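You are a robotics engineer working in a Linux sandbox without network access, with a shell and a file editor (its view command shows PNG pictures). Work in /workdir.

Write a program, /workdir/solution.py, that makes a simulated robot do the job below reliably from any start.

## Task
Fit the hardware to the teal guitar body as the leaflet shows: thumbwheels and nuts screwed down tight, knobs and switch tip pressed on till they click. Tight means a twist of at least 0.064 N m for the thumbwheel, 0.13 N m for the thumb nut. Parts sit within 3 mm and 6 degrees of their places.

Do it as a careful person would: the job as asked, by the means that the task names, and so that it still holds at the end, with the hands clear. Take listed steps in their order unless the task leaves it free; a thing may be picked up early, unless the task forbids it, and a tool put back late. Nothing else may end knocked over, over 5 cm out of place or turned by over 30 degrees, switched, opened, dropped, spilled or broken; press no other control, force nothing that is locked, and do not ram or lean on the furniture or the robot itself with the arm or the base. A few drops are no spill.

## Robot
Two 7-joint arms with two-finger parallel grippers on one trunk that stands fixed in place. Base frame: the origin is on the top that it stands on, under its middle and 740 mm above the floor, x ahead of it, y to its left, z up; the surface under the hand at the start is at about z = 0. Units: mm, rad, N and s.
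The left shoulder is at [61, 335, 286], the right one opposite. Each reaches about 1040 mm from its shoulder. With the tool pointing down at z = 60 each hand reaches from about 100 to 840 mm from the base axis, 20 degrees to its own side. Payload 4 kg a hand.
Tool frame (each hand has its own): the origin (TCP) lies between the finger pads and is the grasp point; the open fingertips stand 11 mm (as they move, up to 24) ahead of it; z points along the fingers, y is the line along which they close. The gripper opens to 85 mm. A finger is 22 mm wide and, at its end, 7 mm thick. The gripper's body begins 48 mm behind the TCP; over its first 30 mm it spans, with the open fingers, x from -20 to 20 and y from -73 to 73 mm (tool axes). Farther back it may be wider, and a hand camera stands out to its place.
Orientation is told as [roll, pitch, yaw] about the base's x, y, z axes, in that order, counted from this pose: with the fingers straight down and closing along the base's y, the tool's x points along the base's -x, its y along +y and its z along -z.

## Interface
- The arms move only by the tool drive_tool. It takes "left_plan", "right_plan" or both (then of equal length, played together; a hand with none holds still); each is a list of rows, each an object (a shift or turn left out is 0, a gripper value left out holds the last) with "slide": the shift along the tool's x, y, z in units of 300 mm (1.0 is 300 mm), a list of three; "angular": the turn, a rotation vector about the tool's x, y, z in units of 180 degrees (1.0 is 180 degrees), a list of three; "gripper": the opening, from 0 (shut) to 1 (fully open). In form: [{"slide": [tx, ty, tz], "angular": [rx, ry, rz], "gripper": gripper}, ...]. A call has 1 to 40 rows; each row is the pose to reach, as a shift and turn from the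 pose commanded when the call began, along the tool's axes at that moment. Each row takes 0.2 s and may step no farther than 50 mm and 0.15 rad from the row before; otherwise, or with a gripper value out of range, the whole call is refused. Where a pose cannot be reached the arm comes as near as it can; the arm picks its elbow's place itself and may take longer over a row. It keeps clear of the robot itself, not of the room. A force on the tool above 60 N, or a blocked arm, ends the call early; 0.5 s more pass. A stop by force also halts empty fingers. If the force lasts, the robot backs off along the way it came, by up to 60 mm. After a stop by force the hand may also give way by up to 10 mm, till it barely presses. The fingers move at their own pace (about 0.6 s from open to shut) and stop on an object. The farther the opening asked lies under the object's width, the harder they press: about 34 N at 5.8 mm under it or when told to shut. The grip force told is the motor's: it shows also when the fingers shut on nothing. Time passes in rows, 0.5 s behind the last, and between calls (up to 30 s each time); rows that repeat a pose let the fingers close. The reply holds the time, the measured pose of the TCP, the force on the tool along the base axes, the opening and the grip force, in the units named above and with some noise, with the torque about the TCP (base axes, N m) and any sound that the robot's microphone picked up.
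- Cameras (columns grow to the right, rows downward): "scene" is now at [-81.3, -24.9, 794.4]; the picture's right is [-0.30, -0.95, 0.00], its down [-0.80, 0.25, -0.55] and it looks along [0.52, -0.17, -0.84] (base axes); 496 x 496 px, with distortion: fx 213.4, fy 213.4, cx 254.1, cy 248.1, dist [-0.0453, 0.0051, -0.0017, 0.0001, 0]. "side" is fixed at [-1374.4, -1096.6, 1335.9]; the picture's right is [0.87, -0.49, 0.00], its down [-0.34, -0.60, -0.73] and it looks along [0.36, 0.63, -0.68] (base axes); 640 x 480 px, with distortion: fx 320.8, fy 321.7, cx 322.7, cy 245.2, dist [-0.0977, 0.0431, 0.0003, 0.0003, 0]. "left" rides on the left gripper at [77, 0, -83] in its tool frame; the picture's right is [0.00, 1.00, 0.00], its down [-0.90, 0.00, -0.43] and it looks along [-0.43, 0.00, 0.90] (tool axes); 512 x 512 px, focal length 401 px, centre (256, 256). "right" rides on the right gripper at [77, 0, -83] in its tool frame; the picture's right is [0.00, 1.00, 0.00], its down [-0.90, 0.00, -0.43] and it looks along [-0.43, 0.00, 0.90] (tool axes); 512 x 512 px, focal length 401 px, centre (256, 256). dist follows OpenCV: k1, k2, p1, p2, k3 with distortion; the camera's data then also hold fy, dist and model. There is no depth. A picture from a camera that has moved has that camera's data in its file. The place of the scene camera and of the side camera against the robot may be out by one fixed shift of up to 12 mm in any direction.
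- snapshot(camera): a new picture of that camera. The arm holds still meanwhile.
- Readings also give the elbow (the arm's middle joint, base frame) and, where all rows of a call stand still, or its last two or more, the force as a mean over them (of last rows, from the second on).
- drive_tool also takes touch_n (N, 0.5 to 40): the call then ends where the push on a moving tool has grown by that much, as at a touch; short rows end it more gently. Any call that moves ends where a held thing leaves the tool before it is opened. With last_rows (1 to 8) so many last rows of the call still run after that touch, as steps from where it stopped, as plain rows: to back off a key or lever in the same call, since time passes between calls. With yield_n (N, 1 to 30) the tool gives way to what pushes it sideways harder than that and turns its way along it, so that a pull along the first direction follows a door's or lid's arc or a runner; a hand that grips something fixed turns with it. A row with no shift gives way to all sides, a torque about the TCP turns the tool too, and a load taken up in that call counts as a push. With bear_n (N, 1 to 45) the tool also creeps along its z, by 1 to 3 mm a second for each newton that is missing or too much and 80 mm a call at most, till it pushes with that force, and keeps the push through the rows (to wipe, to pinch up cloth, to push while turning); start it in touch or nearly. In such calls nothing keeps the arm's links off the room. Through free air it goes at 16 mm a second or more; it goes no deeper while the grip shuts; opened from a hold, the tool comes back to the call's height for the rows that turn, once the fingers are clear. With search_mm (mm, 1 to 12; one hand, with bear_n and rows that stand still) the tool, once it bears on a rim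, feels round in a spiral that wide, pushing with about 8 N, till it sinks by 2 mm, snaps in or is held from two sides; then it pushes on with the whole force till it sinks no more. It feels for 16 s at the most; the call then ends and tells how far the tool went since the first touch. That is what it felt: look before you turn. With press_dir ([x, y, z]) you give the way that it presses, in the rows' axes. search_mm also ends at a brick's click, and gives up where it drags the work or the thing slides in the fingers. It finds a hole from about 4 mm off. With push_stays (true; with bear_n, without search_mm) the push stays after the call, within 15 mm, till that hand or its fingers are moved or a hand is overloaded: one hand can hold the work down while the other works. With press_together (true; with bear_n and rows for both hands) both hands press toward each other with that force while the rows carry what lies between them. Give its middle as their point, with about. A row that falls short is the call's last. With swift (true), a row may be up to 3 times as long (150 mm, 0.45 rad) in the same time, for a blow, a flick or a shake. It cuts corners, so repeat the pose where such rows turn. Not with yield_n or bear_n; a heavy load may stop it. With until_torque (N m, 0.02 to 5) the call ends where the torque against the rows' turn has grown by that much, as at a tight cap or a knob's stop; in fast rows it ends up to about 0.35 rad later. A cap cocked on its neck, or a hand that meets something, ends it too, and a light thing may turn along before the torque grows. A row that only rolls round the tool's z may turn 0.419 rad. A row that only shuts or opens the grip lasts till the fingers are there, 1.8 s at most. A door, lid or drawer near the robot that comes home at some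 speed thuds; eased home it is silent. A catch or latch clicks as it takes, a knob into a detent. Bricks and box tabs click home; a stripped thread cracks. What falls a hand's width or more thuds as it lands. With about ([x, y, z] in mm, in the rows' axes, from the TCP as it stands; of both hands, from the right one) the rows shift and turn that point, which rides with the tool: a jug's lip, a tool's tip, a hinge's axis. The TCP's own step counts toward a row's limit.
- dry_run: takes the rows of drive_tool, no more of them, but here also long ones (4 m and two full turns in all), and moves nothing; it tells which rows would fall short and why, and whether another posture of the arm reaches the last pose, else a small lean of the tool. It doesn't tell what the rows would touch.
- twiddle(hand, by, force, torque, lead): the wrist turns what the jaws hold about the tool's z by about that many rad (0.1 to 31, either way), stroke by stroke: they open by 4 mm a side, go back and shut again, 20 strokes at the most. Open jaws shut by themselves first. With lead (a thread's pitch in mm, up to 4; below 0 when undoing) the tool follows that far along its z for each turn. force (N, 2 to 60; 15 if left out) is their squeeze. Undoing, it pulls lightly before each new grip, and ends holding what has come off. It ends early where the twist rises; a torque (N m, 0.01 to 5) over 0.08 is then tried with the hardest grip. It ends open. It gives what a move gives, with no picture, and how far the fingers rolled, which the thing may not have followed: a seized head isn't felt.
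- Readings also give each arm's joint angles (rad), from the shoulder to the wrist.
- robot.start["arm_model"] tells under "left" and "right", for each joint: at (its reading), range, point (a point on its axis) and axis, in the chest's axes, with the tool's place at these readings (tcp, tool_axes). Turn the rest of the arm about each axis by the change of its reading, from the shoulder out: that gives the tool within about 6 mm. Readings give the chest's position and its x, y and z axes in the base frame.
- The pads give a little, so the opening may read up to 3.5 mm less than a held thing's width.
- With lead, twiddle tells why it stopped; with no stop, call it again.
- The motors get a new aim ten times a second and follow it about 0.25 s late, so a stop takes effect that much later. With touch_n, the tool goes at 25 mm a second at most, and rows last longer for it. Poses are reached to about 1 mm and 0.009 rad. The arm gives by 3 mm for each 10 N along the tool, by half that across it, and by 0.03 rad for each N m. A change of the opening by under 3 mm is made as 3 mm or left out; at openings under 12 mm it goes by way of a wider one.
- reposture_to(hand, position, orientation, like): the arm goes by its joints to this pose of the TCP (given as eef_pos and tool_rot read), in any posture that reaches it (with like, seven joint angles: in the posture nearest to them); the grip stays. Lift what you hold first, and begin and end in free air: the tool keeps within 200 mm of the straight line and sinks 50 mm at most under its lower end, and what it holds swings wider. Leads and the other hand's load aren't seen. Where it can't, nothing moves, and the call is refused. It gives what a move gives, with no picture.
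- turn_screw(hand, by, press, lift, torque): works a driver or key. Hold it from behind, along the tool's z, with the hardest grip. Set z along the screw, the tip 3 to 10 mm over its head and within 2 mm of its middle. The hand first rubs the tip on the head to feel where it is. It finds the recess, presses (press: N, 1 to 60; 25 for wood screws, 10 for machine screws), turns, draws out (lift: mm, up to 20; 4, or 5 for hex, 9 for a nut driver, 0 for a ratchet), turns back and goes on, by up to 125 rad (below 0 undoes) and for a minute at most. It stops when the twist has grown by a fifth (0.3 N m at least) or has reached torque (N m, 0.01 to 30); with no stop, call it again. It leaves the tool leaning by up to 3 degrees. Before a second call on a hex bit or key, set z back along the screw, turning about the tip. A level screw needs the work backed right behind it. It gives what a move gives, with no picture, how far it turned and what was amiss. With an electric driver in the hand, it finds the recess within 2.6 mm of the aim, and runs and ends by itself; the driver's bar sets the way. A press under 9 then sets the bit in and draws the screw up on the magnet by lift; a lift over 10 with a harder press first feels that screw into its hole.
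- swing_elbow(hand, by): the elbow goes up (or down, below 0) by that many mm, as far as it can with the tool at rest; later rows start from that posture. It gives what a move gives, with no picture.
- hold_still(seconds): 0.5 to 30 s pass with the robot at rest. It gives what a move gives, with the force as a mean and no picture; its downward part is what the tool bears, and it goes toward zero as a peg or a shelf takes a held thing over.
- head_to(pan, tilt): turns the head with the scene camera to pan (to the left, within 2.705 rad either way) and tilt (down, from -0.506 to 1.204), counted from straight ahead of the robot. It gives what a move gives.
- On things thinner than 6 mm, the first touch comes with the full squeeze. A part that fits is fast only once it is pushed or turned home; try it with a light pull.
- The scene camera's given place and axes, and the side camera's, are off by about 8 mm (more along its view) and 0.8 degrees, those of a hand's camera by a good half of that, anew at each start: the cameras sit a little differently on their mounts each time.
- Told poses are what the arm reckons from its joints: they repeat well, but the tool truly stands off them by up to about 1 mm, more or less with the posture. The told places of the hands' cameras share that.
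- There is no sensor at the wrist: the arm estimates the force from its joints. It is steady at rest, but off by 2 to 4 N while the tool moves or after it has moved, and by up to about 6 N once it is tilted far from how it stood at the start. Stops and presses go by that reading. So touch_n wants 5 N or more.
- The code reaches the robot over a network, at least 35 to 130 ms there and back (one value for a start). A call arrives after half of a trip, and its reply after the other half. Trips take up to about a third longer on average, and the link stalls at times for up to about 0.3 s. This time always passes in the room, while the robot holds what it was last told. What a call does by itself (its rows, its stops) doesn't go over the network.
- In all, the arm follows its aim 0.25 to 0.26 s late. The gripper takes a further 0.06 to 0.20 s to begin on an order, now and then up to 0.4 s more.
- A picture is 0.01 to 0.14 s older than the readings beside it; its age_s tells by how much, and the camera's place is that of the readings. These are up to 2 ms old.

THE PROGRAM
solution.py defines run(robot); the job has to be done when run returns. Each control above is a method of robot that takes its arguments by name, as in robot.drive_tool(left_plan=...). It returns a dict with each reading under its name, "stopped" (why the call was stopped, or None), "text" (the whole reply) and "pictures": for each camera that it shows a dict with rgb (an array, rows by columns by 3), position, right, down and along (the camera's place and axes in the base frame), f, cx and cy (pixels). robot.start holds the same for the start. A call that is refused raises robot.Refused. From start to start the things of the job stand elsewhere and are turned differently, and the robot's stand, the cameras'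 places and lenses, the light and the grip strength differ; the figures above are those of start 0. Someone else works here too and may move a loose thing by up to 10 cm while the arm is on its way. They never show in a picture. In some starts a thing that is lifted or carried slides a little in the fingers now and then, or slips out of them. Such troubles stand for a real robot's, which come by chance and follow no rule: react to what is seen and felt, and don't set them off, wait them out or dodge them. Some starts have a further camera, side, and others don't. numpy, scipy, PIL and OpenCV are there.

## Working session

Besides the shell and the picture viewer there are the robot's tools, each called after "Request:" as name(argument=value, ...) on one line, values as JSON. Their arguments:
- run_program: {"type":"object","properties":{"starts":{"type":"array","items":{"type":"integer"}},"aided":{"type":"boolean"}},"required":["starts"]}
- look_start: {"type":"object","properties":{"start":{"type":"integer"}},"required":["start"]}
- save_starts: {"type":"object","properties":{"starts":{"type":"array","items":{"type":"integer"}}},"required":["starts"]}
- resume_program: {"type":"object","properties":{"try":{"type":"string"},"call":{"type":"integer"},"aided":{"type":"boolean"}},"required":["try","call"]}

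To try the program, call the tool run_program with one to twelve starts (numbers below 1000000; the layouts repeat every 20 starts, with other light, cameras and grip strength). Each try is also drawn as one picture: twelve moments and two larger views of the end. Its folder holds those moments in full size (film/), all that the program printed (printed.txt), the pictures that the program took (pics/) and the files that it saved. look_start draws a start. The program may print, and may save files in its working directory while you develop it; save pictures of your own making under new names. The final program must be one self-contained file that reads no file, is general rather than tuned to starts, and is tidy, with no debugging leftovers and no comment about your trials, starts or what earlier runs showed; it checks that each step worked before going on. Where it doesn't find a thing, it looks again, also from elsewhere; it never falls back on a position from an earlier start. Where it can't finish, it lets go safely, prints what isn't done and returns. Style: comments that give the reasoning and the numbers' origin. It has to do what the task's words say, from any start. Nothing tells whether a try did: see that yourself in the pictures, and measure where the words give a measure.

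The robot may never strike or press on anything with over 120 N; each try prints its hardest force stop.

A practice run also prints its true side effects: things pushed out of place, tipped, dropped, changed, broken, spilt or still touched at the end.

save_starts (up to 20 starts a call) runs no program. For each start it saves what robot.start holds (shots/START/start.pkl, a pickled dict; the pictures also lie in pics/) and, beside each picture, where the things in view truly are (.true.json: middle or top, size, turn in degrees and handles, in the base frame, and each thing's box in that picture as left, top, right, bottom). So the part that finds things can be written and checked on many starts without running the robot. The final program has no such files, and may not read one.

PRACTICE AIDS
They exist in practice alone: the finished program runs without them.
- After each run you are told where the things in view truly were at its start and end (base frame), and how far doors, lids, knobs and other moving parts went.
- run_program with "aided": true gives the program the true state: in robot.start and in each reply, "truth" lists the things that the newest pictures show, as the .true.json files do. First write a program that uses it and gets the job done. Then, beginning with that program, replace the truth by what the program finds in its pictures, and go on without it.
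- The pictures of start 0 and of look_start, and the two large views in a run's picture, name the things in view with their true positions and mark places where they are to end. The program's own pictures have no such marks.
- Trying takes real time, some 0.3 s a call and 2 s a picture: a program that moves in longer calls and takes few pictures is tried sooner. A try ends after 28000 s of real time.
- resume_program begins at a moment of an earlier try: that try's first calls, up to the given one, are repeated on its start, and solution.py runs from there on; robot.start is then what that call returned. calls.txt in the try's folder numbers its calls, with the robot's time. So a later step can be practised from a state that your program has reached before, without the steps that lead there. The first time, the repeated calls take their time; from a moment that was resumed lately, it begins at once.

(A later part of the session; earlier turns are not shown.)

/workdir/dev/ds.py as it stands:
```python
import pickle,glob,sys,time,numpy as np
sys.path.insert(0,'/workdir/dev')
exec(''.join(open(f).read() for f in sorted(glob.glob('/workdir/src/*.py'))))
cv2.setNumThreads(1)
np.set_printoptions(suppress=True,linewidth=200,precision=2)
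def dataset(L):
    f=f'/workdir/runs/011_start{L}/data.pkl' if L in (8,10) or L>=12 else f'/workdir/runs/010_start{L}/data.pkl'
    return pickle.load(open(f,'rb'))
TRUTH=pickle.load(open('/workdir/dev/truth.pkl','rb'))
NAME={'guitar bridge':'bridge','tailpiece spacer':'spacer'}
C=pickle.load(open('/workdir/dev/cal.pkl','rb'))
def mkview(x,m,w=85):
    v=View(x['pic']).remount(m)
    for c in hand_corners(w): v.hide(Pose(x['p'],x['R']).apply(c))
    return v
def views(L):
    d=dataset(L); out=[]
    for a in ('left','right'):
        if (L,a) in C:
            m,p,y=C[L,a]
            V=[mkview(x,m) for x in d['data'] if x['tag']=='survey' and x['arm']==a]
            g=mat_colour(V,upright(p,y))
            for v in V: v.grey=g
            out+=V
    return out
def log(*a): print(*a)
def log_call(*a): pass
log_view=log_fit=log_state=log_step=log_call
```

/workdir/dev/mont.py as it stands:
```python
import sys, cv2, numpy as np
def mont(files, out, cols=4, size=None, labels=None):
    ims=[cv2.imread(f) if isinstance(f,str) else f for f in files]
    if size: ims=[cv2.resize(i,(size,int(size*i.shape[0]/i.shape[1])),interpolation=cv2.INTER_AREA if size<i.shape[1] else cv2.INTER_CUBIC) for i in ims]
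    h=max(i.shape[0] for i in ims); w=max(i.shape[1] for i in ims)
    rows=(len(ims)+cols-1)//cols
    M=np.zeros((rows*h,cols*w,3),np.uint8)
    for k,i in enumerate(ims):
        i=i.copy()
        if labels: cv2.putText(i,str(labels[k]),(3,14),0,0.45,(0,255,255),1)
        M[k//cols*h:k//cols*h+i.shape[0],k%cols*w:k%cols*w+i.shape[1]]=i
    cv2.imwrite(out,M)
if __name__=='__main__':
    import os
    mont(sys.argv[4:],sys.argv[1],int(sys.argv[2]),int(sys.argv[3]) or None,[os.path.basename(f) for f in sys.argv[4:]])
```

```bash
cd /workdir; head -n 250 src/k_work.py
```

```text
# ---------------------------------------------------------------- measuring from near

HOVER = 22.0    # how far over a thing the hand stops to look


class Inspector(Bench):
    """Measures parts and seats with the camera of the hand that is going to work on them."""

    def hover_over(self, part, pose):
        """pose raised till the fingertips are HOVER above the part."""
        return pose.shifted(UP * (part.prism().top + HOVER - pose.apply([0, 0, tip_reach(0)])[2]))

    def check_hold(self, arm):
        if arm.load is not None and arm.width < arm.holding - 3:
            raise Trouble(f'the {arm.load.kind.name} has left the fingers')

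    def look_twice(self, arm, hover, points, but=None):
        """Two pictures of these points for depth, the second from hover.

        The tool's axes stay as they will be for the work, so that errors of arm and camera cancel."""
        heading = turn_z(math.atan2(hover.R[1, 0], hover.R[0, 0]))
        # Set back by 55 mm the camera is nearly over the thing.
        poses = [hover.shifted(heading @ shift) for shift in (
            (-55, 0, 5), (-55, 0, 40), (-30, 45, 25), (-30, -45, 25), (0, 45, 40), (0, -45, 40), (45, 0, 40), (0, 0, 70))]
        views = self.look_from(arm, [Choice(k / 2 + 5 * (1 - share), pose) for k, (pose, share)
                                     in enumerate(zip(poses, arm.would_show(poses, points))) if share > 0.4])
        self.check_hold(arm)
        self.go(arm, hover, but)
        views.append(arm.look())
        self.check_hold(arm)
        return views

    def missing(self, part):
        self.parts.remove(part)
        self.phantoms.append(part)
        print(f'The {part.kind.name} is not at {part.middle[:2].round()}; looking for it.')
        self.seek(part.kind, part.middle)

    def refit_loose(self, arm, part, pose):
        """Measure a loose part from over this tool pose. Returns the last picture, or None if it is not there."""
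        kind, before, doubts = part.kind, part.pose, self.doubts(part)
        views = self.look_twice(arm, self.hover_over(part, pose), before.apply(kind.corners), part)
        match = part.measure(views, kind.edges, 6, span(1.5, 1.5)).mean()
        paint = max(paint_fits(view, kind.lying if part.lies else kind.standing, part.frame) for view in views)
        log('loose', kind.name, 'at', part.middle, 'off', part.pose.p - before.p, round(wrap(part.pose.yaw - before.yaw), 3), 'match', match, 'paint', round(paint, 2))  # DEV
        log_fit(views, kind, part.pose)  # DEV
        # Good fits match by 0.65 and more. What has been found here a second time is believed more readily.
        if match < (0.35 if doubts else 0.5) or paint < 0.3 * (match < 0.7 or not doubts):
            part.pose = before
            self.missing(part)
            return None
        if kind in PRESSED_ON and not part.lies:
            if all(part.shows_hole(view, 0 if part.inverted else kind.height) for view in views) != part.inverted:
                part.swap_ends()
        return views[-1]

    def tell_ends(self, part):
        """Look at one end of a lying part to see whether that is the one with the hole."""
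        kind, obstacles = part.kind, self.obstacles(part)
        poses = [self.hover_over(part, part.frame @ Pose(R=tool_axes(heading + skew, lean)) @ Pose(-UP * 24))
                 for heading in (0, math.pi) for skew in (0, -0.3, 0.3) for lean in (-0.25, 0)]
        arm, pose = self.handiest(poses, hand_balls(2 * kind.radius, 30), obstacles)
        arm.grip(2 * kind.radius + 30)
        view = self.refit_loose(arm, part, pose)
        if view is not None:
            facing_top = part.pose.local(view.camera.p)[2] > 0
            if part.shows_hole(view, kind.height * facing_top) == facing_top:
                part.swap_ends()
            part.ends_known = True
            self.ground(part)

    def refit_held(self, arm, view):
        """Measure how the part sits in the fingers: it may have slid or turned between the pads."""
        kind, tool = arm.load.kind, view.tool
        pads = tool @ Pose(UP * (tip_reach(arm.width) - 4))
        own = pads.inverse() @ tool @ arm.held
        normal = unit(np.cross(tool.R[:, 1], pads.p - view.camera.p))
        axes = np.column_stack([normal, tool.R[:, 1], np.cross(normal, tool.R[:, 1])])
        # One picture does not tell how far away the part is, so that is left out of the fit.
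        skew = 0.01 * bool(kind.period)
        fits = []
        for pitch, play in (((0,), 0.002), (span(0.44, 0.04), 0.03)):
            spread = [1, 0.6, 0.02, skew, play, skew]
            pose, _ = locate([view], kind.edges.moved(own), pads, spread, axes, x=span(8), pitch=pitch)
            # The grip is known to 0.35 mm. What the part is off by more, it has slid downwards.
            off = (pose.p - pads.p) @ normal
            way = 0.35 ** 2 * normal + max(0, 4 * off ** 2 - 0.35 ** 2) * normal[2] * UP
            pose = pose.shifted(off * (way / (way @ normal) - normal))
            fits.append(locate([view], kind.edges.moved(own), pose, spread, axes))
        log('held', kind.name, *[x for pose, match in fits for x in (pads.local(pose.p), Rotation.from_matrix(pads.R.T @ pose.R).as_rotvec(degrees=True), match, '|')])  # DEV
        (straight_on, plain_match), (turned, match) = fits
        arm.held = gripped(tool, Part(kind, (turned if match[0] > plain_match[0] + 0.1 else straight_on) @ own))
        log_fit([view], kind, tool @ arm.held)  # DEV

    def landmarks(self, views):
        """The edges of the body and of the fitted parts that these pictures can show."""
        fitted = [part for part in self.parts if part.seat is not None]
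        shapes = [(None, LANDMARKS.moved(self.body))] + [(part, part.kind.proud.moved(part.pose)) for part in fitted]
        kept = []
        for owner, edges in shapes:
            rays = np.array([unit(view.camera.p - edges.points) for view in views])
            points = edges.points + rays * np.array([0, 3, 7, 12, 18, 26])[:, None, None, None]
            shown = np.any([view.shows(view.project(edges.points)) for view in views], 0)
            for part in fitted:
                if part is not owner:
                    shown &= part.prism().gaps(points, 0.01).min((0, 1)) > 0
            kept.append(edges[shown])
        return join(kept)

    def refit_body(self, views, seat, kind, poses, least=0.45):
        """Measure the body's pose at a seat, past a part of this kind with these poses in the pictures.

        Returns whether it is about where it was."""
        views = [copy.copy(view) for view in views]
        for view, pose in zip(views, poses):
            view.usable = view.usable.copy()
            for corners in kind.blocks:
                view.hide(pose.apply(corners), 4)
        at = self.body @ seat
        edges = self.landmarks(views).moved(at.inverse())
        found, match = locate(views, edges, at, [1, 1, 1, 0, 0, 0.01], x=span(4), y=span(4), z=span(1), yaw=span(0.01, 0.01))
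        log('body', 'off', found.p - at.p, round(np.degrees(wrap(found.yaw - at.yaw)), 2), 'match', match, 'points', len(edges.points))  # DEV
        if match.max() >= least:
            self.set_body(found @ seat.inverse())
        return match.max() >= least

    def regain_body(self, arm):
        """Find the body from above, and then its fittings. Returns whether it has been moved."""
        before, views = self.body, self.refind_body(arm)
        views += self.look_from(arm, [Choice(abs(lean - 0.3), aimed(self.body.p, heading, lean, 260))
                                      for heading in np.arange(12) * math.pi / 6 for lean in (0, 0.3, 0.6)])
        if views:
            edges = self.landmarks(views).moved(self.body.inverse())
            found, match = locate(views, edges, self.body, [1, 1, 1, 0, 0, 0.01],
                                  x=span(9, 1.5), y=span(9, 1.5), yaw=span(0.06, 0.012))
            log('regained', found.p - before.p, np.degrees(found.yaw - before.yaw), match)  # DEV
            self.set_body(found)
        distance, angle = before.gap(self.body)
        return distance > 3 or angle > 0.02

    def examine(self, arm, hover, part, seat):
        """Measure where a part is on its seat, and count it as fitted if all is right."""
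        kind = part.kind
        views = self.look_twice(arm, hover, part.pose.apply(kind.corners), part)
        if not self.refit_body(views, seat, kind, [part.pose] * 2) and self.regain_body(arm):
            raise Trouble('the body has been moved')
        part.pose = home = min((self.body @ seat @ alike for alike in kind.alike), key=lambda pose: pose.gap(part.pose)[1])
        match = part.measure(views, kind.proud, 2, np.arange(-2, kind.entry - seat.p[2] + 2))
        off, angle = home.local(part.pose.p), home.gap(part.pose)[1]
        log('seat', kind.name, 'off', off, 'angle', round(np.degrees(angle), 1), 'match', match)  # DEV
        log_fit(views, kind, part.pose)  # DEV
        if match.mean() < 0.4:
            self.missing(part)
        # Two thirds of the 3 mm and 6 degrees allowed leave room for the measurement's own error.
        elif np.linalg.norm(off * [1, 1, 1 if off[2] > 0 else 0.5]) < 2 and angle < 0.07:
            if part.fast or kind not in (*THREADS, *PRESSED_ON):
                part.home, part.seat = seat, self.body.inverse() @ part.pose


# ---------------------------------------------------------------- the work

def corner_first(entry, held):
    """Tool poses that hook a pickup into its cavity, from the pose at which it is level with the rim.

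    It has 0.6 mm of play a side, and caught on the rim it turns in the fingers and wedges. Tilted, one
    corner enters with 2 mm to spare; laid against the cavity's corner it then levels out inside."""
    level = entry @ held
    # The corner that is away from the hand, so that the tilt stands the hand up.
    x, y, _ = np.where(entry.R[:, 2] @ level.R > 0, 1, -1)
    corner = Pose((19 * x, 35 * y, 0))
    return [level @ corner @ Pose((out * x, out * y, z), turn(tilt * np.array([-0.065 * y, 0.11 * x, 0])))
            @ corner.inverse() @ held.inverse()
            for tilt, out, z in ((1, -1.5, 3), (1, -1.5, -2.5), (1, 1.3, -2.5), (0.5, 1.3, -2.5), (0, 1.3, -2.5), (0, 0, -4))]


class Fitter(Inspector):
    """Picks, places, screws and presses, and looks whether each has worked."""

    # ---- taking and putting down

    def take(self, move):
        """Returns whether the hand now holds the part."""
        arm, part = move.arm, move.part
        planned, inverted = part.frame, part.inverted
        arm.grip(move.width + SPARE)
        if self.refit_loose(arm, part, move.pick) is None:
            return False
        pick = part.frame @ planned.inverse() @ move.pick
        if pick.gap(move.pick)[0] > 4 or part.inverted != inverted:
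            self.ground(part)
            return False
        self.failures.append(pick)
        if not arm.can_follow(straight(arm.aim, pick)):
            raise Trouble(f'the {arm.name} arm does not get down to the {part.kind.name}')
        above = self.hover_over(part, pick).p[2] - HOVER - pick.p[2]
        arm.approach(pick, (above + 11, above + 3))
        short = arm.feel(pick, step=3)
        log('down', round(short, 2), arm.pose.p - pick.p, 'lift', arm.lift)  # DEV
        if short > 2:
            raise Trouble(f'the fingers met something {short:.0f} mm above the grip on the {part.kind.name}')
        arm.grip(0)
        arm.settle()
        log('shut', round(arm.width, 1), 'of', move.width, 'moved', arm.pose.p - pick.p, 'lift', arm.lift)  # DEV
        # The pads give, so the opening reads up to 3.5 mm less than the width.
        if not -4.5 < arm.width - move.width < 2:
            raise Trouble(f'the fingers shut to {arm.width:.0f} mm on a {part.kind.name} of {move.width:.0f} mm')
        self.failures.pop()
        # The pads bring the part to their middle; the other two ways it stays as the hand met it.
        arm.load, arm.holding = part, arm.width
        arm.held = gripped(pick, part).shifted(arm.pose.local(pick.p) * [1, 0, 1])
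        arm.slide(arm.aim.shifted(UP * 36))
        return True

    def let_go(self, arm):
        """Open the fingers and go straight up, clear of the part."""
        part, arm.load = arm.load, None
        part.pose = arm.pose @ arm.held
        arm.grip(arm.holding + 1.5 + SPARE)
        arm.slide(self.hover_over(part, arm.aim))

    def put_down(self, arm, target):
        """Stand or lay what the hand holds on the table."""
        part = arm.load
        _, pose = self.placing(arm, part.kind, arm.held, arm.holding + 1.5, target, self.obstacles())
        if pose is None:
            raise Trouble(f'there is no room to put the {part.kind.name} down')
        release = pose @ arm.held
        self.go(arm, pose.shifted(UP * 40))
        view = arm.look()
        self.check_hold(arm)
        self.refit_held(arm, view)
        pose = release @ arm.held.inverse()
        arm.approach(pose, (18, 6))
        unloaded = arm.lift
        short = arm.feel(pose.shifted(-UP * 1.2))
        log('put down', round(short, 2), arm.lift - unloaded)  # DEV
        arm.ease(unloaded)
        self.let_go(arm)
        part.pose = Pose(part.pose.p, release.R).shifted(UP * (self.room.floor(part.middle) - part.frame.p[2]))

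    def set_aside(self, arm):
        """Put what the hand holds down wherever there is room, the way up that it is."""
        now = arm.pose @ arm.held
        part = Part(arm.load.kind, now)
        own = upright((0, 0, 0)) if not part.lies and not part.inverted else part.frame.inverse() @ now
        for spot, yaw in itertools.product(self.free_spots(arm.load, arm.pose.p)[:6], (0, 1.5, -1.5)):
            if arm.load is not None:
                self.check_hold(arm)
```

```bash
cd /workdir; tail -n +251 src/k_work.py; cat dev/build.sh; cat dev/tail.py
```

```text
                with contextlib.suppress(Trouble):
                    self.put_down(arm, upright(spot, part.frame.yaw + yaw) @ own)

    # ---- fitting

    def line_up(self, arm, seat):
        """Bring the held part over its seat and measure both. Returns the tool pose at which to let go."""
        kind, least = arm.load.kind, 0.45
        for _ in range(4):
            _, pose = self.placing(arm, kind, arm.held, arm.holding + 1.5, self.body @ seat, self.obstacles())
            if pose is None:
                raise Trouble(f'the {kind.name} cannot be brought to its seat in this grip')
            release = self.body.inverse() @ pose @ arm.held
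            hover = pose.shifted(UP * (max(kind.entry, 8) + HOVER - release.p[2]))
            views = self.look_twice(arm, hover, (self.body @ seat).apply(kind.corners))
            self.refit_held(arm, views[-1])
            if not self.refit_body(views, seat, kind, [view.tool @ arm.held for view in views], least):
                # If it is where it was after all, the pictures are merely poor.
                least = 0.45 if self.regain_body(arm) else 0.2
                continue
            goal = self.body @ release @ arm.held.inverse()
            distance, angle = goal.gap(pose)
            if distance < 5 and angle < 0.08:
                return goal
        raise Trouble(f'the {kind.name} and its seat are not seen clearly enough')

    def insert(self, arm, seat):
        """Lower the held part onto its seat, press it on if it is of that kind, and let go."""
        part, kind = arm.load, arm.load.kind
        goal = self.line_up(arm, seat)

        def depth(pose):
            return kind.entry - self.body.local((pose @ arm.held).p)[2]

        entry, full = goal.shifted(UP * depth(goal)), kind.entry - seat.p[2]
        # A threaded part stops where its thread begins, and one that is pressed on 2 mm before its click.
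        wanted = min(depth(goal), full - THREADS.get(kind, 2 * (kind in PRESSED_ON))) - 1.2
        arm.approach(entry, (16, 11, 7, 3.5))
        unloaded, arm.heard_click = arm.lift, False
        log('above', arm.pose.p - entry.p, np.degrees(arm.pose.gap(goal)[1]), 'depth wanted', wanted)  # DEV
        lead_in = corner_first(entry, arm.held) if kind in PICKUPS else []
        arm.feel(*lead_in, goal.shifted(-UP * 1.2 * (depth(goal) > full - 1)))
        log('lowered', arm.pose.p - entry.p, np.degrees(arm.pose.gap(goal)[1]), 'depth', depth(arm.pose), 'force', arm.read('contact_force'), 'lift', arm.lift - unloaded)  # DEV
        if depth(arm.pose) < wanted:
            arm.slide(Pose(arm.aim.p, goal.R))
            arm.push(10, search_mm=6 if self.bad_luck(goal) else 4)
            log('searched', arm.pose.p - entry.p, 'depth', depth(arm.pose), 'force', arm.read('contact_force'))  # DEV
        if depth(arm.pose) < min(wanted, 6):
            self.failures.append(goal)
            arm.ease(unloaded)
            arm.slide(arm.aim.shifted(UP * HOVER))
            raise Trouble(f'the {kind.name} does not go onto its seat')
        # The pads hold about 27 N along the fingers; off its shaft, so much would turn the part over.
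        for force in (19, 26):
            if kind in PRESSED_ON and not arm.heard_click and (force < 20 or depth(arm.pose) > wanted):
                arm.push(force)
                log('pressed', force, 'depth', depth(arm.pose), arm.heard_click)  # DEV
        part.fast = kind in PRESSED_ON and arm.heard_click
        arm.ease(unloaded)
        log('eased', 'depth', depth(arm.pose), 'lift', arm.lift - unloaded)  # DEV
        self.let_go(arm)
        self.examine(arm, arm.aim, part, seat)

    def started(self, kind, seat):
        """The part that is on this seat's post or shaft and only needs screwing or pressing home, if any."""
        for part in self.parts:
            if part.kind is kind and part.seat is None and kind in (*THREADS, *PRESSED_ON):
                x, y, z = self.body.local(part.pose.p) - seat.p
                if math.hypot(x, y) < 2.2 and -4 < z < kind.entry - seat.p[2] - 1 and part.pose.R[2, 2] > 0.99:
                    return part
        return None

    def come_over(self, part, seat, hold):
        """Bring a hand upright over a started part and look again. Returns the arm and its pose for this hold."""
        tool = tool_for(hold, 0, -PAD_HALF)
        poses = [part.frame @ alike @ tool for alike in part.kind.alike]
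        arm, pose = self.handiest(poses, hand_balls(hold.width, SPARE), self.obstacles(part))
        arm.grip(2 * part.kind.radius + SPARE)
        self.examine(arm, self.hover_over(part, pose), part, seat)
        return arm, Pose([*self.body.apply(seat.p)[:2], part.pose.p[2] + tool.p[2]], pose.R)

    def tighten(self, part, seat):
        kind = part.kind
        arm, pose = self.come_over(part, seat, holds(kind)[0])
        if self.started(kind, seat) is not part:
            return
        way = max(0, self.body.local(part.pose.p)[2] - seat.p[2])
        arm.approach(pose, (kind.height + 14, kind.height + 7, kind.height + 2))
        if arm.feel(pose, step=3) > 2:
            raise Trouble(f'the fingers do not get round the {kind.name}')
        turns, stopped = 0.0, None
        for _ in range(14):
            # One turn a call. The arm does not follow steps as fine as the thread, so it is set down in between.
            before, stopped = stopped, arm.call('twiddle', hand=arm.name, by=2 * math.pi, lead=PITCH, force=25,
                                                torque=TORQUES[kind])
            rolled = float(re.search(r'fingers rolled: *(-?[\d.]+)', arm.reply['text']).group(1))
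            turns += rolled / (2 * math.pi)
            arm.settle()
            log('twiddled', rolled, stopped, 'off', arm.pose.p - pose.p, 'way', way, 'width', arm.width, 'F', arm.read('contact_force'))  # DEV
            # A single stop may be a mere snag; tight is what stops again without turning on.
            if before and stopped and rolled < 0.3:
                part.fast = 'torque' in stopped
                break
            axes = turn_z(arm.pose.yaw - pose.yaw) @ pose.R
            arm.slide(Pose(pose.p - UP * min(turns * PITCH, way), axes))
        arm.grip(2 * kind.radius + SPARE)
        arm.slide(self.hover_over(part, arm.aim))
        self.examine(arm, self.hover_over(part, pose), part, seat)

    def press_home(self, part, seat):
        """Press with the shut fingertips on a part that has not clicked in the grip."""
        arm, pose = self.come_over(part, seat, Hold(0, 0, 0, 0, 0, part.kind.height))
        if self.started(part.kind, seat) is not part:
            return
        arm.grip(0)
        arm.approach(pose, (12, 4))
        unloaded, arm.heard_click = arm.lift, False
        arm.feel(pose.shifted(-UP * 6))
        arm.push(36)
        log('pressed home', arm.pose.p - pose.p, arm.heard_click)  # DEV
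        arm.ease(unloaded)
        arm.slide(self.hover_over(part, arm.aim))
        # Having borne more than any of these fits needs, it is judged by its height alone.
        part.fast = True
        arm.grip(2 * part.kind.radius + SPARE)
        self.examine(arm, arm.aim, part, seat)

    # ---- the job

    def step_towards(self, kind, seat):
        """Do the next thing that brings a part of this kind nearer to being fitted."""
        for arm in self.arms:
            if arm.load is not None:
                return self.insert(arm, seat)
        part = self.started(kind, seat)
        if part is not None:
            return (self.tighten if kind in THREADS else self.press_home)(part, seat)
        loose = [part for part in self.parts if part.kind is kind and part.seat is None]
        if not loose:
            return self.seek(kind)
        for part in loose:
            if part.lies and kind in PRESSED_ON and not part.ends_known:
                return self.tell_ends(part)
        moves = [move for move in (self.next_move(part, seat) for part in loose) if move]
        if not moves:
            # Either more pictures open a way, or it is no such part and is looked for anew.
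            self.look_round(loose[0])
            if self.next_move(loose[0], seat) is None:
                self.missing(loose[0])
            raise Trouble(f'no hand had room to take a {kind.name}')
        target = self.body @ seat
        move = min(moves, key=lambda move: move.cost + 3 * (move.target.gap(target)[0] > 1))
        log('move', kind.name, move.arm.name, 'cost', round(move.cost, 2), 'w', move.width, 'lean', round(math.asin(move.pick.R[2, 0]), 2), 'from', move.part.middle, 'to', move.target.p)  # DEV
        if not self.take(move):
            return None
        if move.target.gap(target)[0] < 1:
            return self.insert(move.arm, seat)
        return self.put_down(move.arm, move.target)

    def recover(self, arm, regrip):
        """After trouble: look for what has fallen, and get an empty hand up out of whatever it is in."""
        arm.settle()
        part = arm.load
        if part is not None and arm.width < arm.holding - 3:
            arm.load, part.pose = None, arm.pose @ arm.held
            self.parts.remove(part)
            arm.slide(arm.aim.shifted(UP * 30 * (arm.aim.p[2] < 130)))
            self.seek(part.kind, part.middle)
        elif part is not None and regrip:
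            self.set_aside(arm)
        elif part is None and not arm.parked and arm.aim.p[2] < 130:
            arm.grip(arm.width + SPARE)
            arm.slide(arm.aim.shifted(UP * 40))

    def fit(self, kind, seat):
        troubles = 0
        for _ in range(24):
            if any(part.home is seat for part in self.parts):
                return
            log_step(self, kind, seat)  # DEV
            try:
                self.step_towards(kind, seat)
            except Trouble as trouble:
                log('TROUBLE', trouble)  # DEV
                troubles += 1
                if troubles > 7:
                    raise
                print(f'Trying again: {trouble}.')
                for arm in self.arms:
                    with contextlib.suppress(Trouble):
                        self.recover(arm, troubles % 2 == 0)
        raise Trouble(f'the {kind.name} does not end up fitted')

    def finish(self):
        """Put down whatever is still held, take the hands away and tell what is not done."""
        for arm in self.arms:
            with contextlib.suppress(Trouble):
                if arm.load is not None:
                    self.set_aside(arm)
            if not arm.parked:
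                self.park(arm)
        undone = [kind.name for kind in LEAFLET_ORDER for seat in kind.seats
                  if not any(part.home is seat for part in self.parts)]
        print('Not done: ' + ', '.join(undone) + '.' if undone else 'All parts are fitted.')


def run(robot):
    fitter = Fitter(robot)
    try:
        fitter.survey()
        for kind in LEAFLET_ORDER:
            for seat in kind.seats:
                fitter.fit(kind, seat)
    except Trouble as trouble:
        print(f'Stopped: {trouble}.')
    finally:
        fitter.finish()
#!/bin/bash
# usage: build.sh final | build.sh dev [extra python]
cd /workdir
if [ "$1" = final ]; then cat src/*.py | grep -v '# DEV$' > solution.py
else cat src/*.py dev/tail.py > solution.py; echo "$2" >> solution.py; fi
python -c "import ast;ast.parse(open('solution.py').read())" && wc -l solution.py


import pickle, time, traceback
np.set_printoptions(suppress=True, linewidth=220, precision=2)
cv2.setNumThreads(1)
_LOG = []; _T = [0.0]; _N = [0]; _VIEWS = []; _FITS = []
def log(*a):
    if not _LOG: _LOG.append(open('log.txt', 'w'))
    print(f'{_T[0]:6.0f} #{_N[0]}', *[round(float(x), 2) if isinstance(x, (float, np.floating)) else x for x in a], file=_LOG[0], flush=True)
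def log_call(arm, control, args):
    r = arm.reply; _T[0] = r['time']
    extra = [l for l in r['text'].split('\n') if l and not re.match(r'(time|left_|right_|chest|head pan|(left|right) joints allow)', l)]
    if r['stopped'] or extra: log('      ', control, {k: v for k, v in args.items() if not k.endswith('plan')}, '->', r['stopped'], '|', ' / '.join(extra)[:260])
def log_view(arm, view):
    _N[0] += 1
    _VIEWS.append(dict(n=_N[0], arm=arm.name, jpg=cv2.imencode('.png', view.rgb.astype(np.uint8))[1] if False else None, told=(view.told.p, view.told.R), focal=view.focal, centre=view.centre, mount=arm.mount, grey=arm.grey, tool=(view.tool.p, view.tool.R), w=arm.width, t=_T[0],
        load=arm.load and arm.load.kind.name, held=arm.load and (arm.held.p, arm.held.R)))
    view.n = _N[0]
    with open('views.pkl', 'ab') as f: pickle.dump(_VIEWS[-1], f)
def log_fit(views, edges, pose):
    with open('fits.pkl', 'ab') as f: pickle.dump(([v.n for v in views], pose.p, pose.R, edges.name), f)
def log_state(b):
    pickle.dump(dict(body=(b.body.p, b.body.R), parts=[(p.kind.name, p.pose.p, p.pose.R) for p in b.parts], heights=b.room.heights, mat=b.room.mat, mounts=[a.mount for a in b.arms], greys=[a.grey for a in b.arms]), open('state.pkl', 'wb'))
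def log_step(b, kind, seat):
    log('---', kind.name, seat.p)
    P = lambda p: p and (p.p, p.R)
    part = lambda p: dict(kind=p.kind.name, pose=P(p.pose), ends_known=p.ends_known, fast=p.fast, seat=P(p.seat), home=p.home and p.kind.seats.index(p.home))
    with open('steps.pkl', 'ab') as f: pickle.dump(dict(n=_N[0], t=_T[0], kind=kind.name, seat=kind.seats.index(seat), body=P(b.body), parts=[part(p) for p in b.parts], phantoms=[part(p) for p in b.phantoms],
        failures=[P(p) for p in b.failures], plank=[(p.polygon, p.top) for p in b.plank], overviews=[v.n for v in b.overviews],
        arms=[dict(reply={k: v for k, v in a.reply.items() if k != 'pictures'}, aim=P(a.aim), parked=a.parked, load=a.load and b.parts.index(a.load), held=P(a.held), holding=a.holding) for a in b.arms]), f)
def run(robot):
    fitter = Fitter(robot)
    try:
        fitter.survey()
        gave = 0
        for kind in globals().get('only', lambda f: LEAFLET_ORDER)(fitter):
            for seat in kind.seats:
                try:
                    if gave < 3: fitter.fit(kind, seat)
                except Exception as trouble:
                    gave += 1
                    print('gave up', trouble); log('GAVE UP', traceback.format_exc()); fitter.finish()
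    except Exception as trouble: print('Stopped', trouble); log('STOP', traceback.format_exc())
    try: fitter.finish()
    except Exception: log(traceback.format_exc()); print(traceback.format_exc()[-400:])
    log('END cpu', time.process_time())
```

```bash
cd /workdir; cat dev/rv.py dev/ed.py dev/t_v.py; ls runs | tail -12; ls runs/014_start17; grep -v ' found ' runs/014_start17/log.txt | cut -c1-170 | head -70
```

```text
"""Views of a run: R=load('012_start9'); R[n] is a View."""
from ds import *
import json,os
from mont import mont
def stream(f):
    out=[]
    if not os.path.exists(f): return out
    with open(f,'rb') as h:
        while True:
            try: out.append(pickle.load(h))
            except EOFError: return out
class Run:
    def __init__(s,name):
        s.d=glob.glob('/workdir/runs/'+name+'*')[0] if not os.path.isdir('/workdir/runs/'+name) else '/workdir/runs/'+name
        s.meta={m['n']:m for m in stream(s.d+'/views.pkl')}
        s.fits=stream(s.d+'/fits.pkl')
        s.state=pickle.load(open(s.d+'/state.pkl','rb')) if os.path.exists(s.d+'/state.pkl') else None
        s.files=[(f,json.load(open(f[:-3]+'json'))) for f in sorted(glob.glob(s.d+'/pics/*.png'),key=lambda f:int(os.path.basename(f).split('_')[0])) if ('left' in f or 'right' in f) and not os.path.basename(f).startswith('000_')]
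    def file(s,n):
        m=s.meta[n]
        if n<=len(s.files) and np.linalg.norm(np.array(s.files[n-1][1]['position'])-m['told'][0])<0.3: return s.files[n-1][0]
        c=[(np.linalg.norm(np.array(j['position'])-m['told'][0])+0.001*abs(k+1-n),f) for k,(f,j) in enumerate(s.files)]
        d,f=min(c); assert d<1,('no picture',n); return f
    def __getitem__(s,n):
        m=s.meta[n]; p,R=m['told']
        v=View(dict(rgb=cv2.imread(s.file(n))[...,::-1],position=p,right=R[:,0],down=R[:,1],along=R[:,2],f=m['focal'][0],fy=m['focal'][1],cx=m['centre'][0],cy=m['centre'][1]))
        k=int(m['arm']=='right')
        v.remount(m['mount'] if np.any(m['mount']) or not s.state else s.state['mounts'][k]); v.grey=m['grey'] if m['grey'] is not None or not s.state else s.state['greys'][k]
        v.tool=Pose(*m['tool']); v.n=n; v.meta=m
        for c in hand_corners(m['w']): v.hide(v.tool.apply(c))
        return v
KINDS={k.name:k for k in LEAFLET_ORDER}
def crop(v,at,half=60,zoom=4,edges=(),gamma=1.0):
    c=v.project(np.array(at,float)); x0,y0=int(c[0])-half,int(c[1])-half
    im=(255*(v.rgb[...,::-1]/255)**gamma).astype(np.uint8)
    M=np.array([[zoom,0,-x0*zoom+(zoom-1)/2],[0,zoom,-y0*zoom+(zoom-1)/2]],float)
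    im=cv2.warpAffine(im,M,(2*half*zoom,)*2,flags=cv2.INTER_CUBIC)
    for e,col in zip(edges,[(0,0,255),(0,255,0),(255,0,255)]):
        for p in v.project(e.points[e.seen_from(v.camera.p)]):
            q=M@[p[0],p[1],1]; cv2.circle(im,(int(round(q[0])),int(round(q[1]))),1,col,-1)
    cv2.putText(im,'#%d'%v.n,(3,14),0,0.5,(0,255,255),1)
    return im

class Fake:
    """Enough of a robot for planning."""
    class Refused(Exception): pass
    start={f'{n}_{k}':v for n in('left','right') for k,v in (('eef_pos',[0,0,0]),('tool_rot',[0,0,0]),('gripper_width',85))}
    start['pictures']={n:dict(rgb=np.zeros((512,512,3)),position=[0,0,0],right=[1,0,0],down=[0,1,0],along=[0,0,1],f=401,cx=256,cy=256) for n in ('left','right')}
def set_pose(arm,pose,w=None):
    r=arm.reply=dict(arm.reply); n=arm.name
    r[n+'_eef_pos']=pose.p; r[n+'_tool_rot']=Rotation.from_matrix(pose.R@np.diag([-1.,1,-1])).as_euler('xyz')
    r[n+'_joint angles']=arm.joints_for(pose); r[n+'_elbow']=arm.elbow_for(pose)[1]; arm.aim=pose
    if w is not None: r[n+'_gripper_width']=w
def offline(b):
    for a in b.arms:
        a.can_follow=lambda rows:True; a.raise_elbow=lambda:None; a.settle=lambda:None
        def drive(rows,opening=None,a=a,**o): set_pose(a,rows[-1],opening); a.last=rows
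        a.drive=drive
    return b
def from_survey(R):
    b=Fitter(Fake); s=R.state; b.body=Pose(*s['body']); b.parts=[Part(KINDS[k],Pose(p,Rm)) for k,p,Rm in s['parts']]
    b.overviews=[R[n] for n in R.meta if R.meta[n]['grey'] is None]
    for a,m,g in zip(b.arms,s['mounts'],s['greys']): a.mount=m; a.grey=g; set_pose(a,a.parking()); a.parked=True
    b.map_room(); return offline(b)

def from_step(R,n):
    """The state at the last step that began at or before picture n."""
    s=[s for s in stream(R.d+'/steps.pkl') if s['n']<=n][-1]; b=from_survey(R); P=lambda x:x and Pose(*x)
    def part(d):
        p=Part(KINDS[d['kind']],P(d['pose'])); p.ends_known=d['ends_known']; p.fast=d['fast']; p.seat=P(d['seat']); p.home=None if d['home'] is None else p.kind.seats[d['home']]; return p
    extra=len(s['overviews'])>len(b.overviews)
    b.body=P(s['body']); b.parts=[part(d) for d in s['parts']]; b.phantoms=[part(d) for d in s['phantoms']]; b.failures=[P(x) for x in s['failures']]; b.plank=[Prism(p,t,.5) for p,t in s['plank']]
    if extra: b.overviews=[R[k] for k in s['overviews']]; b.map_room()
    for a,d in zip(b.arms,s['arms']):
        a.reply=d['reply']; a.aim=P(d['aim']); a.parked=d['parked']; a.load=None if d['load'] is None else b.parts[d['load']]; a.held=P(d['held']); a.holding=d['holding']
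    b.kind=KINDS[s['kind']]; b.seat=b.kind.seats[s['seat']]
    return b
def sub(f,a,b,n=1):
    s=open(f).read(); assert s.count(a)>=1,(f,a); assert n!=1 or s.count(a)==1,(f,a,s.count(a)); open(f,'w').write(s.replace(a,b))
def between(f,a,b,new):
    s=open(f).read(); i=s.index(a); j=s.index(b,i) if b else len(s); open(f,'w').write(s[:i]+new+s[j:])
import sys; sys.path.insert(0,'/workdir/dev')
from rv import *
R=Run(sys.argv[1]); ns=[int(a) for a in sys.argv[2:]]
ims=[]
for n in ns:
    v=R[n]; im=(255*(v.rgb[...,::-1]/255)**.75).astype(np.uint8).copy(); cv2.putText(im,f'#{n} {v.meta["arm"]} {v.tool.p.round()}',(3,14),0,0.5,(0,255,255),1); ims.append(im)
w=min(4,len(ims)); ims+=[ims[0]*0]*(-len(ims)%w)
im=np.vstack([np.hstack(ims[k:k+w]) for k in range(0,len(ims),w)])
if w==4: im=cv2.resize(im,None,fx=.8,fy=.8,interpolation=cv2.INTER_AREA)
cv2.imwrite('/workdir/dev/v/m.png',im)
012_start13
012_start2
012_start5
012_start8
012_start9
013_start5
014_start10
014_start13
014_start17
014_start19
014_start5
014_start8
calls.txt
film
film.png
fits.pkl
log.txt
pics
printed.txt
solution.py
state.pkl
steps.pkl
views.pkl
    11 #0        swing_elbow {'hand': 'left', 'by': 300} -> None | left hand out of reach, approached as far as the arm can: row 1
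    21 #1 body from above 1.08 [349. 110.  46.] -1.57
    75 #10        swing_elbow {'hand': 'right', 'by': 300} -> None | right hand out of reach, approached as far as the arm can: row 1
    86 #11 body from above 1.12 [349. 116.  46.] -1.57
   162 #24        swing_elbow {'hand': 'right', 'by': 300} -> None | right hand out of reach, approached as far as the arm can: row 1
   170 #25 calibrated right [-0.53  6.09 -4.28] [0.28 0.3  0.02] [349.14 112.1   45.81] -90.06 0.93 8
   233 #33 calibrated left [-3.54 -2.05  6.71] [-0.19  0.44  0.31] [348.13 112.16  45.32] -89.97 0.93 8
   233 #33 --- bridge pickup [  0.   0. -12.]
   233 #33 move bridge pickup right cost 2.31 w 70 lean -0.45 from [ 294.47 -366.69   13.  ] to [348.13 112.16  33.32]
   271 #33        swing_elbow {'hand': 'right', 'by': 300} -> None | right hand out of reach, approached as far as the arm can: row 1
   287 #35 loose bridge pickup at [ 295.11 -366.82   11.41] off [ 0.64 -0.13 -1.59] -0.01 match 0.4 paint 1.0
   293 #36 --- bridge pickup [  0.   0. -12.]
   293 #36 move bridge pickup left cost 1.02 w 38 lean 0.0 from [ 215.07 -356.69   13.  ] to [348.13 112.16  33.32]
   317 #38 loose bridge pickup at [ 215.34 -355.91   12.22] off [ 0.26  0.79 -0.78] -0.01 match 0.78 paint 1.0
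   321 #38 down 0.01 [0.26 0.51 0.01] lift -2.0
   324 #38 shut 38.4 of 38 moved [0.36 0.71 0.31] lift -1.4
   336 #40 held bridge pickup [-0.1   0.57 -0.3 ] [ 4.08 -0.25 -0.17] [0.75] | [-0.11  0.58 -0.29] [ 4.05 -0.33 -0.18] [0.75] |
   336 #40 body off [-0.12  0.17  0.09] 0.06 match [0.85 0.68] points 739
   341 #40 above [0.18 0.09 3.53] 0.13 depth wanted 10.8
   346 #40        drive_tool {'touch_n': 7} -> stopped in row 25 (left hand): the force on the tool changed by as much as was asked; the commanded pose now lies on the ro
   348 #40 lowered [ 0.18 -0.11 -9.17] 0.18 depth 9.17 force [-3.6 -0.9 -2.6] lift 1.4
   364 #40        drive_tool {'bear_n': 10, 'press_dir': [-0.004504511666250725, -6.0325762539074326e-05, 0.9999898528162428], 'search_mm': 4} -> stopped in row 5 (left h
   366 #40 searched [ -0.12   0.79 -10.77] depth 10.7 force [-1.9  1.8 -3.8]
   366 #40 eased depth 10.7 lift 0.2
   377 #42 body off [-0.17  0.03  0.09] -0.07 match [0.76 0.7 ] points 598
   377 #42 seat bridge pickup off [-0.68  0.13  0.91] angle 0.1 match [0.84 0.83]
   377 #42 --- neck pickup [ 97.   0. -12.]
   377 #42 move neck pickup right cost 0.4 w 38 lean 0.0 from [ 490.26 -369.25   11.  ] to [347.87  15.37  33.5 ]
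   397 #44 loose neck pickup at [ 490.13 -368.6    12.  ] off [-0.14  0.65  1.  ] -0.0 match 0.85 paint 1.0
   402 #44 down -0.17 [-0.13 -0.1  -0.17] lift -0.8
   404 #44 shut 38.1 of 38 moved [ 0.07  0.1  -0.67] lift 0.4
   407 #44        drive_tool {} -> stopped in row 6 (right hand): the held thing left the tool; the commanded pose is now the measured one | stopped in row 6 (right hand)
   418 #45 TROUBLE the neck pickup has left the fingers
   432 #45        swing_elbow {'hand': 'left', 'by': 300} -> None | left hand out of reach, approached as far as the arm can: row 1
   570 #66 --- neck pickup [ 97.   0. -12.]
   674 #82 TROUBLE no neck pickup is to be seen on the bench
   680 #82 --- neck pickup [ 97.   0. -12.]
   776 #98 TROUBLE no neck pickup is to be seen on the bench
   782 #98 --- neck pickup [ 97.   0. -12.]
   860 #109        swing_elbow {'hand': 'right', 'by': 300} -> None | right hand out of reach, approached as far as the arm can: row 1
   888 #114 TROUBLE no neck pickup is to be seen on the bench
   894 #114 --- neck pickup [ 97.   0. -12.]
   993 #130 TROUBLE no neck pickup is to be seen on the bench
   998 #130 --- neck pickup [ 97.   0. -12.]
  1056 #139        swing_elbow {'hand': 'left', 'by': 300} -> None | left hand out of reach, approached as far as the arm can: row 1
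  1105 #146 TROUBLE no neck pickup is to be seen on the bench
  1111 #146 --- neck pickup [ 97.   0. -12.]
  1206 #162 TROUBLE no neck pickup is to be seen on the bench
  1211 #162 --- neck pickup [ 97.   0. -12.]
  1290 #173        swing_elbow {'hand': 'right', 'by': 300} -> None | right hand out of reach, approached as far as the arm can: row 1
  1318 #178 TROUBLE no neck pickup is to be seen on the bench
  1318 #178 GAVE UP Traceback (most recent call last):
  File "solution.py", line 2137, in run
    if gave < 3: fitter.fit(kind, seat)
                 ~~~~~~~~~~^^^^^^^^^^^^
  File "solution.py", line 2063, in fit
    self.step_towards(kind, seat)
    ~~~~~~~~~~~~~~~~~^^^^^^^^^^^^
  File "solution.py", line 2021, in step_towards
    return self.seek(kind)
           ~~~~~~~~~^^^^^^
  File "solution.py", line 1530, in seek
    raise Trouble(f'no {kind.name} is to be seen on the bench')
<run_path>.Trouble: no neck pickup is to be seen on the bench

  1324 #178 --- switch tip [152.  84.  10.]
  1339 #180 loose switch tip at [467.92 390.42   7.43] off [-0.31  0.64 -0.62] -0.33 match 0.8 paint 1.0
  1339 #180       hole 16 [41. 40. 41. 39. 28. 23. 20. 19. 20. 21. 22. 27. 37. 40. 41. 41. 41.]
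  1339 #180 --- switch tip [152.  84.  10.]
  1339 #180 move switch tip left cost 1.77 w 12.1 lean -0.45 from [467.92 390.42   8.05] to [677.66 362.5    6.05]
```

```bash
cd /workdir; python dev/t_v.py 014_start17 43 44 46 47 48 49 50 51; grep -v ' found ' runs/014_start17/log.txt | cut -c1-170 | sed -n '70,140p'
```

```text
  1339 #180 move switch tip left cost 1.77 w 12.1 lean -0.45 from [467.92 390.42   8.05] to [677.66 362.5    6.05]
  1359 #182 loose switch tip at [467.51 389.53   7.82] off [-0.53 -0.82 -0.23] 0.03 match 0.71 paint 1.0
  1363 #182 down 0.05 [ 0.43 -0.1   0.05] lift -2.3
  1365 #182 shut 12.5 of 12.1 moved [ 0.43 -0.1   0.05] lift -2.5
  1379 #183 held switch tip [-0.47 -0.87 -0.9 ] [-0.    0.02 -0.  ] [0.64] | [-0.26 -0.28 -0.73] [-0.   -4.97 -0.  ] [0.53] |
  1383 #183 put down 0.89 1.2
  1385 #183 --- switch tip [152.  84.  10.]
  1385 #183 move switch tip left cost 2.87 w 12.1 lean 0.84 from [672.37 368.9    6.04] to [660.   428.16   0.  ]
  1400 #184        swing_elbow {'hand': 'left', 'by': 300} -> None | left hand out of reach, approached as far as the arm can: row 1
  1408 #185 loose switch tip at [672.09 367.24   7.44] off [-0.36 -1.73  1.4 ] -0.02 match 0.79 paint 1.0
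  1412 #185 down 0.57 [-0.32 -0.02  0.57] lift -1.1
  1414 #185 shut 12.5 of 12.1 moved [-0.32 -0.02  0.57] lift -1.2
  1425 #186 held switch tip [ 1.26 -0.92  1.39] [-0.    0.02  0.  ] [0.87] | [ 1.72 -0.29  1.93] [ 0.   -6.25 -0.  ] [0.68] |
  1429 #186 put down -0.62 0.5
  1431 #186 --- switch tip [152.  84.  10.]
  1431 #186 move switch tip left cost 1.41 w 12.1 lean 0.0 from [660.3  428.44   8.  ] to [431.89 -39.6   55.5 ]
  1443 #188 loose switch tip at [661.5  429.21   7.44] off [ 1.2   0.77 -0.56] 0.0 match 0.83 paint 1.0
  1443 #188       hole 16 [121. 122. 122. 121. 121. 120. 120. 120. 120. 120. 120. 120. 120. 120. 120. 120. 120.]
  1447 #188 down -0.54 [-0.    0.19 -0.54] lift -1.5
  1449 #188 shut 12.5 of 12.1 moved [-0.    0.19 -0.44] lift -1.3
  1466 #190 held switch tip [0.09 0.52 1.06] [-0.   -0.04 -0.  ] [0.69] | [0.04 0.74 0.91] [ 0.    2.94 -0.  ] [0.77] |
  1466 #190 body off [ 0.49 -0.1  -0.27] 0.12 match [0.85 0.65] points 240
  1470 #190 above [ 0.22 -0.42  3.95] 0.33 depth wanted 6.8
  1473 #190 lowered [  0.22  -0.12 -10.85] 0.33 depth 10.85 force [-0.6 -0.6 -1.6] lift 0.6
  1475 #190        drive_tool {'bear_n': 19, 'press_dir': [-0.0006857175091626837, -1.3952894555119637e-08, 0.9999997648957208]} -> None | heard: snap
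  1480 #190 pressed 19 depth 12.95 True
  1486 #190 eased depth 13.05 lift 3.4
  1497 #192 body off [-0.   -0.36  0.35] -0.21 match [0.96 0.8 ] points 95
  1497 #192 seat switch tip off [ 0.53 -0.02 -0.41] angle 0.0 match [0.74 0.81]
  1497 #192 --- tone knob [-113. -106.    2.]
  1497 #192 move tone knob left cost 1.09 w 25.22 lean -0.15 from [526.05 378.16  10.  ] to [242.7  225.16  47.58]
  1512 #194 loose tone knob at [528.07 378.78   9.15] off [ 2.02  0.62 -0.85] 0.0 match 0.69 paint 1.0
  1512 #194       hole 16 [82. 82. 84. 85. 86. 87. 88. 90. 90. 91. 93. 92. 93. 93. 93. 94. 94.]
  1517 #194 down -0.23 [-0.05  0.02 -0.23] lift -3.3
  1519 #194 shut 24.3 of 25.22 moved [-0.15 -0.08  0.17] lift -1.9
  1530 #196 held tone knob [-0.04  0.2  -0.03] [ 0.   -0.06 -0.  ] [0.67] | [-0.07  0.08 -0.05] [-0.   -2.28  0.  ] [0.65] |
  1530 #196 body off [-0.87 -0.23 -0.18] 0.03 match [0.64 0.69] points 606
  1534 #196 above [ 0.12 -0.53  3.68] 0.23 depth wanted 8.3
  1537 #196        drive_tool {'touch_n': 7} -> stopped in row 11 (left hand): the force on the tool changed by as much as was asked; the commanded pose now lies on the r
  1540 #196 lowered [ 1.02 -0.23 -8.72] 0.4 depth 8.71 force [ 0.4  0.  -1.9] lift 0.2
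  1541 #196        drive_tool {'bear_n': 19, 'press_dir': [0.1444924297105264, 0.004947508914681362, 0.9894935370743396]} -> None | heard: snap
  1547 #196 pressed 19 depth 11.31 True
  1549 #196 eased depth 11.31 lift 3.0
  1560 #198 body off [ 0.12 -0.    0.03] -0.04 match [0.59 0.66] points 468
  1560 #198 seat tone knob off [-0.41 -0.13 -0.52] angle 0.0 match [0.8  0.79]
  1560 #198 --- tone knob [-148.  -68.    2.]
  1560 #198 move tone knob left cost 1.29 w 25.22 lean -0.3 from [587.36 350.12   8.  ] to [280.   259.88  47.43]
  1572 #200 loose tone knob at [587.79 349.42   5.73] off [ 0.44 -0.7  -2.27] -0.0 match 0.82 paint 1.0
  1572 #200       hole 16 [68. 69. 70. 69. 69. 68. 67. 66. 66. 67. 66. 65. 65. 65. 65. 66. 64.]
  1576 #200 down 0.08 [ 0.05 -0.06  0.08] lift -0.9
  1578 #200 shut 24.8 of 25.22 moved [-0.15 -0.06  0.18] lift -2.1
  1582 #200        drive_tool {} -> stopped in row 9 (left hand): the held thing left the tool; the commanded pose is now the measured one | stopped in row 9 (left hand):
  1590 #201 TROUBLE the tone knob has left the fingers
  1623 #206 --- tone knob [-148.  -68.    2.]
  1678 #216 TROUBLE no hand had room to take a tone knob
  1683 #216 --- tone knob [-148.  -68.    2.]
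  1707 #221 TROUBLE no hand had room to take a tone knob
  1714 #221 --- tone knob [-148.  -68.    2.]
  1714 #221 move tone knob left cost 2.57 w 25.22 lean -0.15 from [432.99 617.75   8.  ] to [280.   259.88  47.43]
  1715 #221    no view
  1724 #222 loose tone knob at [431.72 618.1    6.72] off [-1.27  0.35 -1.28] 0.0 match 0.25 paint 0.0
  1748 #226        swing_elbow {'hand': 'left', 'by': 300} -> None | left hand out of reach, approached as far as the arm can: row 1
  1755 #227 --- tone knob [-148.  -68.    2.]
  1791 #233 TROUBLE no hand had room to take a tone knob
  1794 #233 --- tone knob [-148.  -68.    2.]
  1794 #233 move tone knob left cost 1.04 w 25.22 lean -0.15 from [343.61 602.57   8.  ] to [280.   259.88  47.43]
  1808 #235       wider [ 9.8  -8.95 22.97] [ 0. -0. -0.] [0.17 0.12] [0.4  0.13]
  1808 #235 loose tone knob at [353.93 597.02  29.63] off [10.32 -5.56 21.63] -0.0 match 0.26 paint 1.0
  1815 #236 --- tone knob [-148.  -68.    2.]
  1815 #236 TROUBLE neither hand gets to [409. 680.  72.]
  1818 #236 --- tone knob [-148.  -68.    2.]
```

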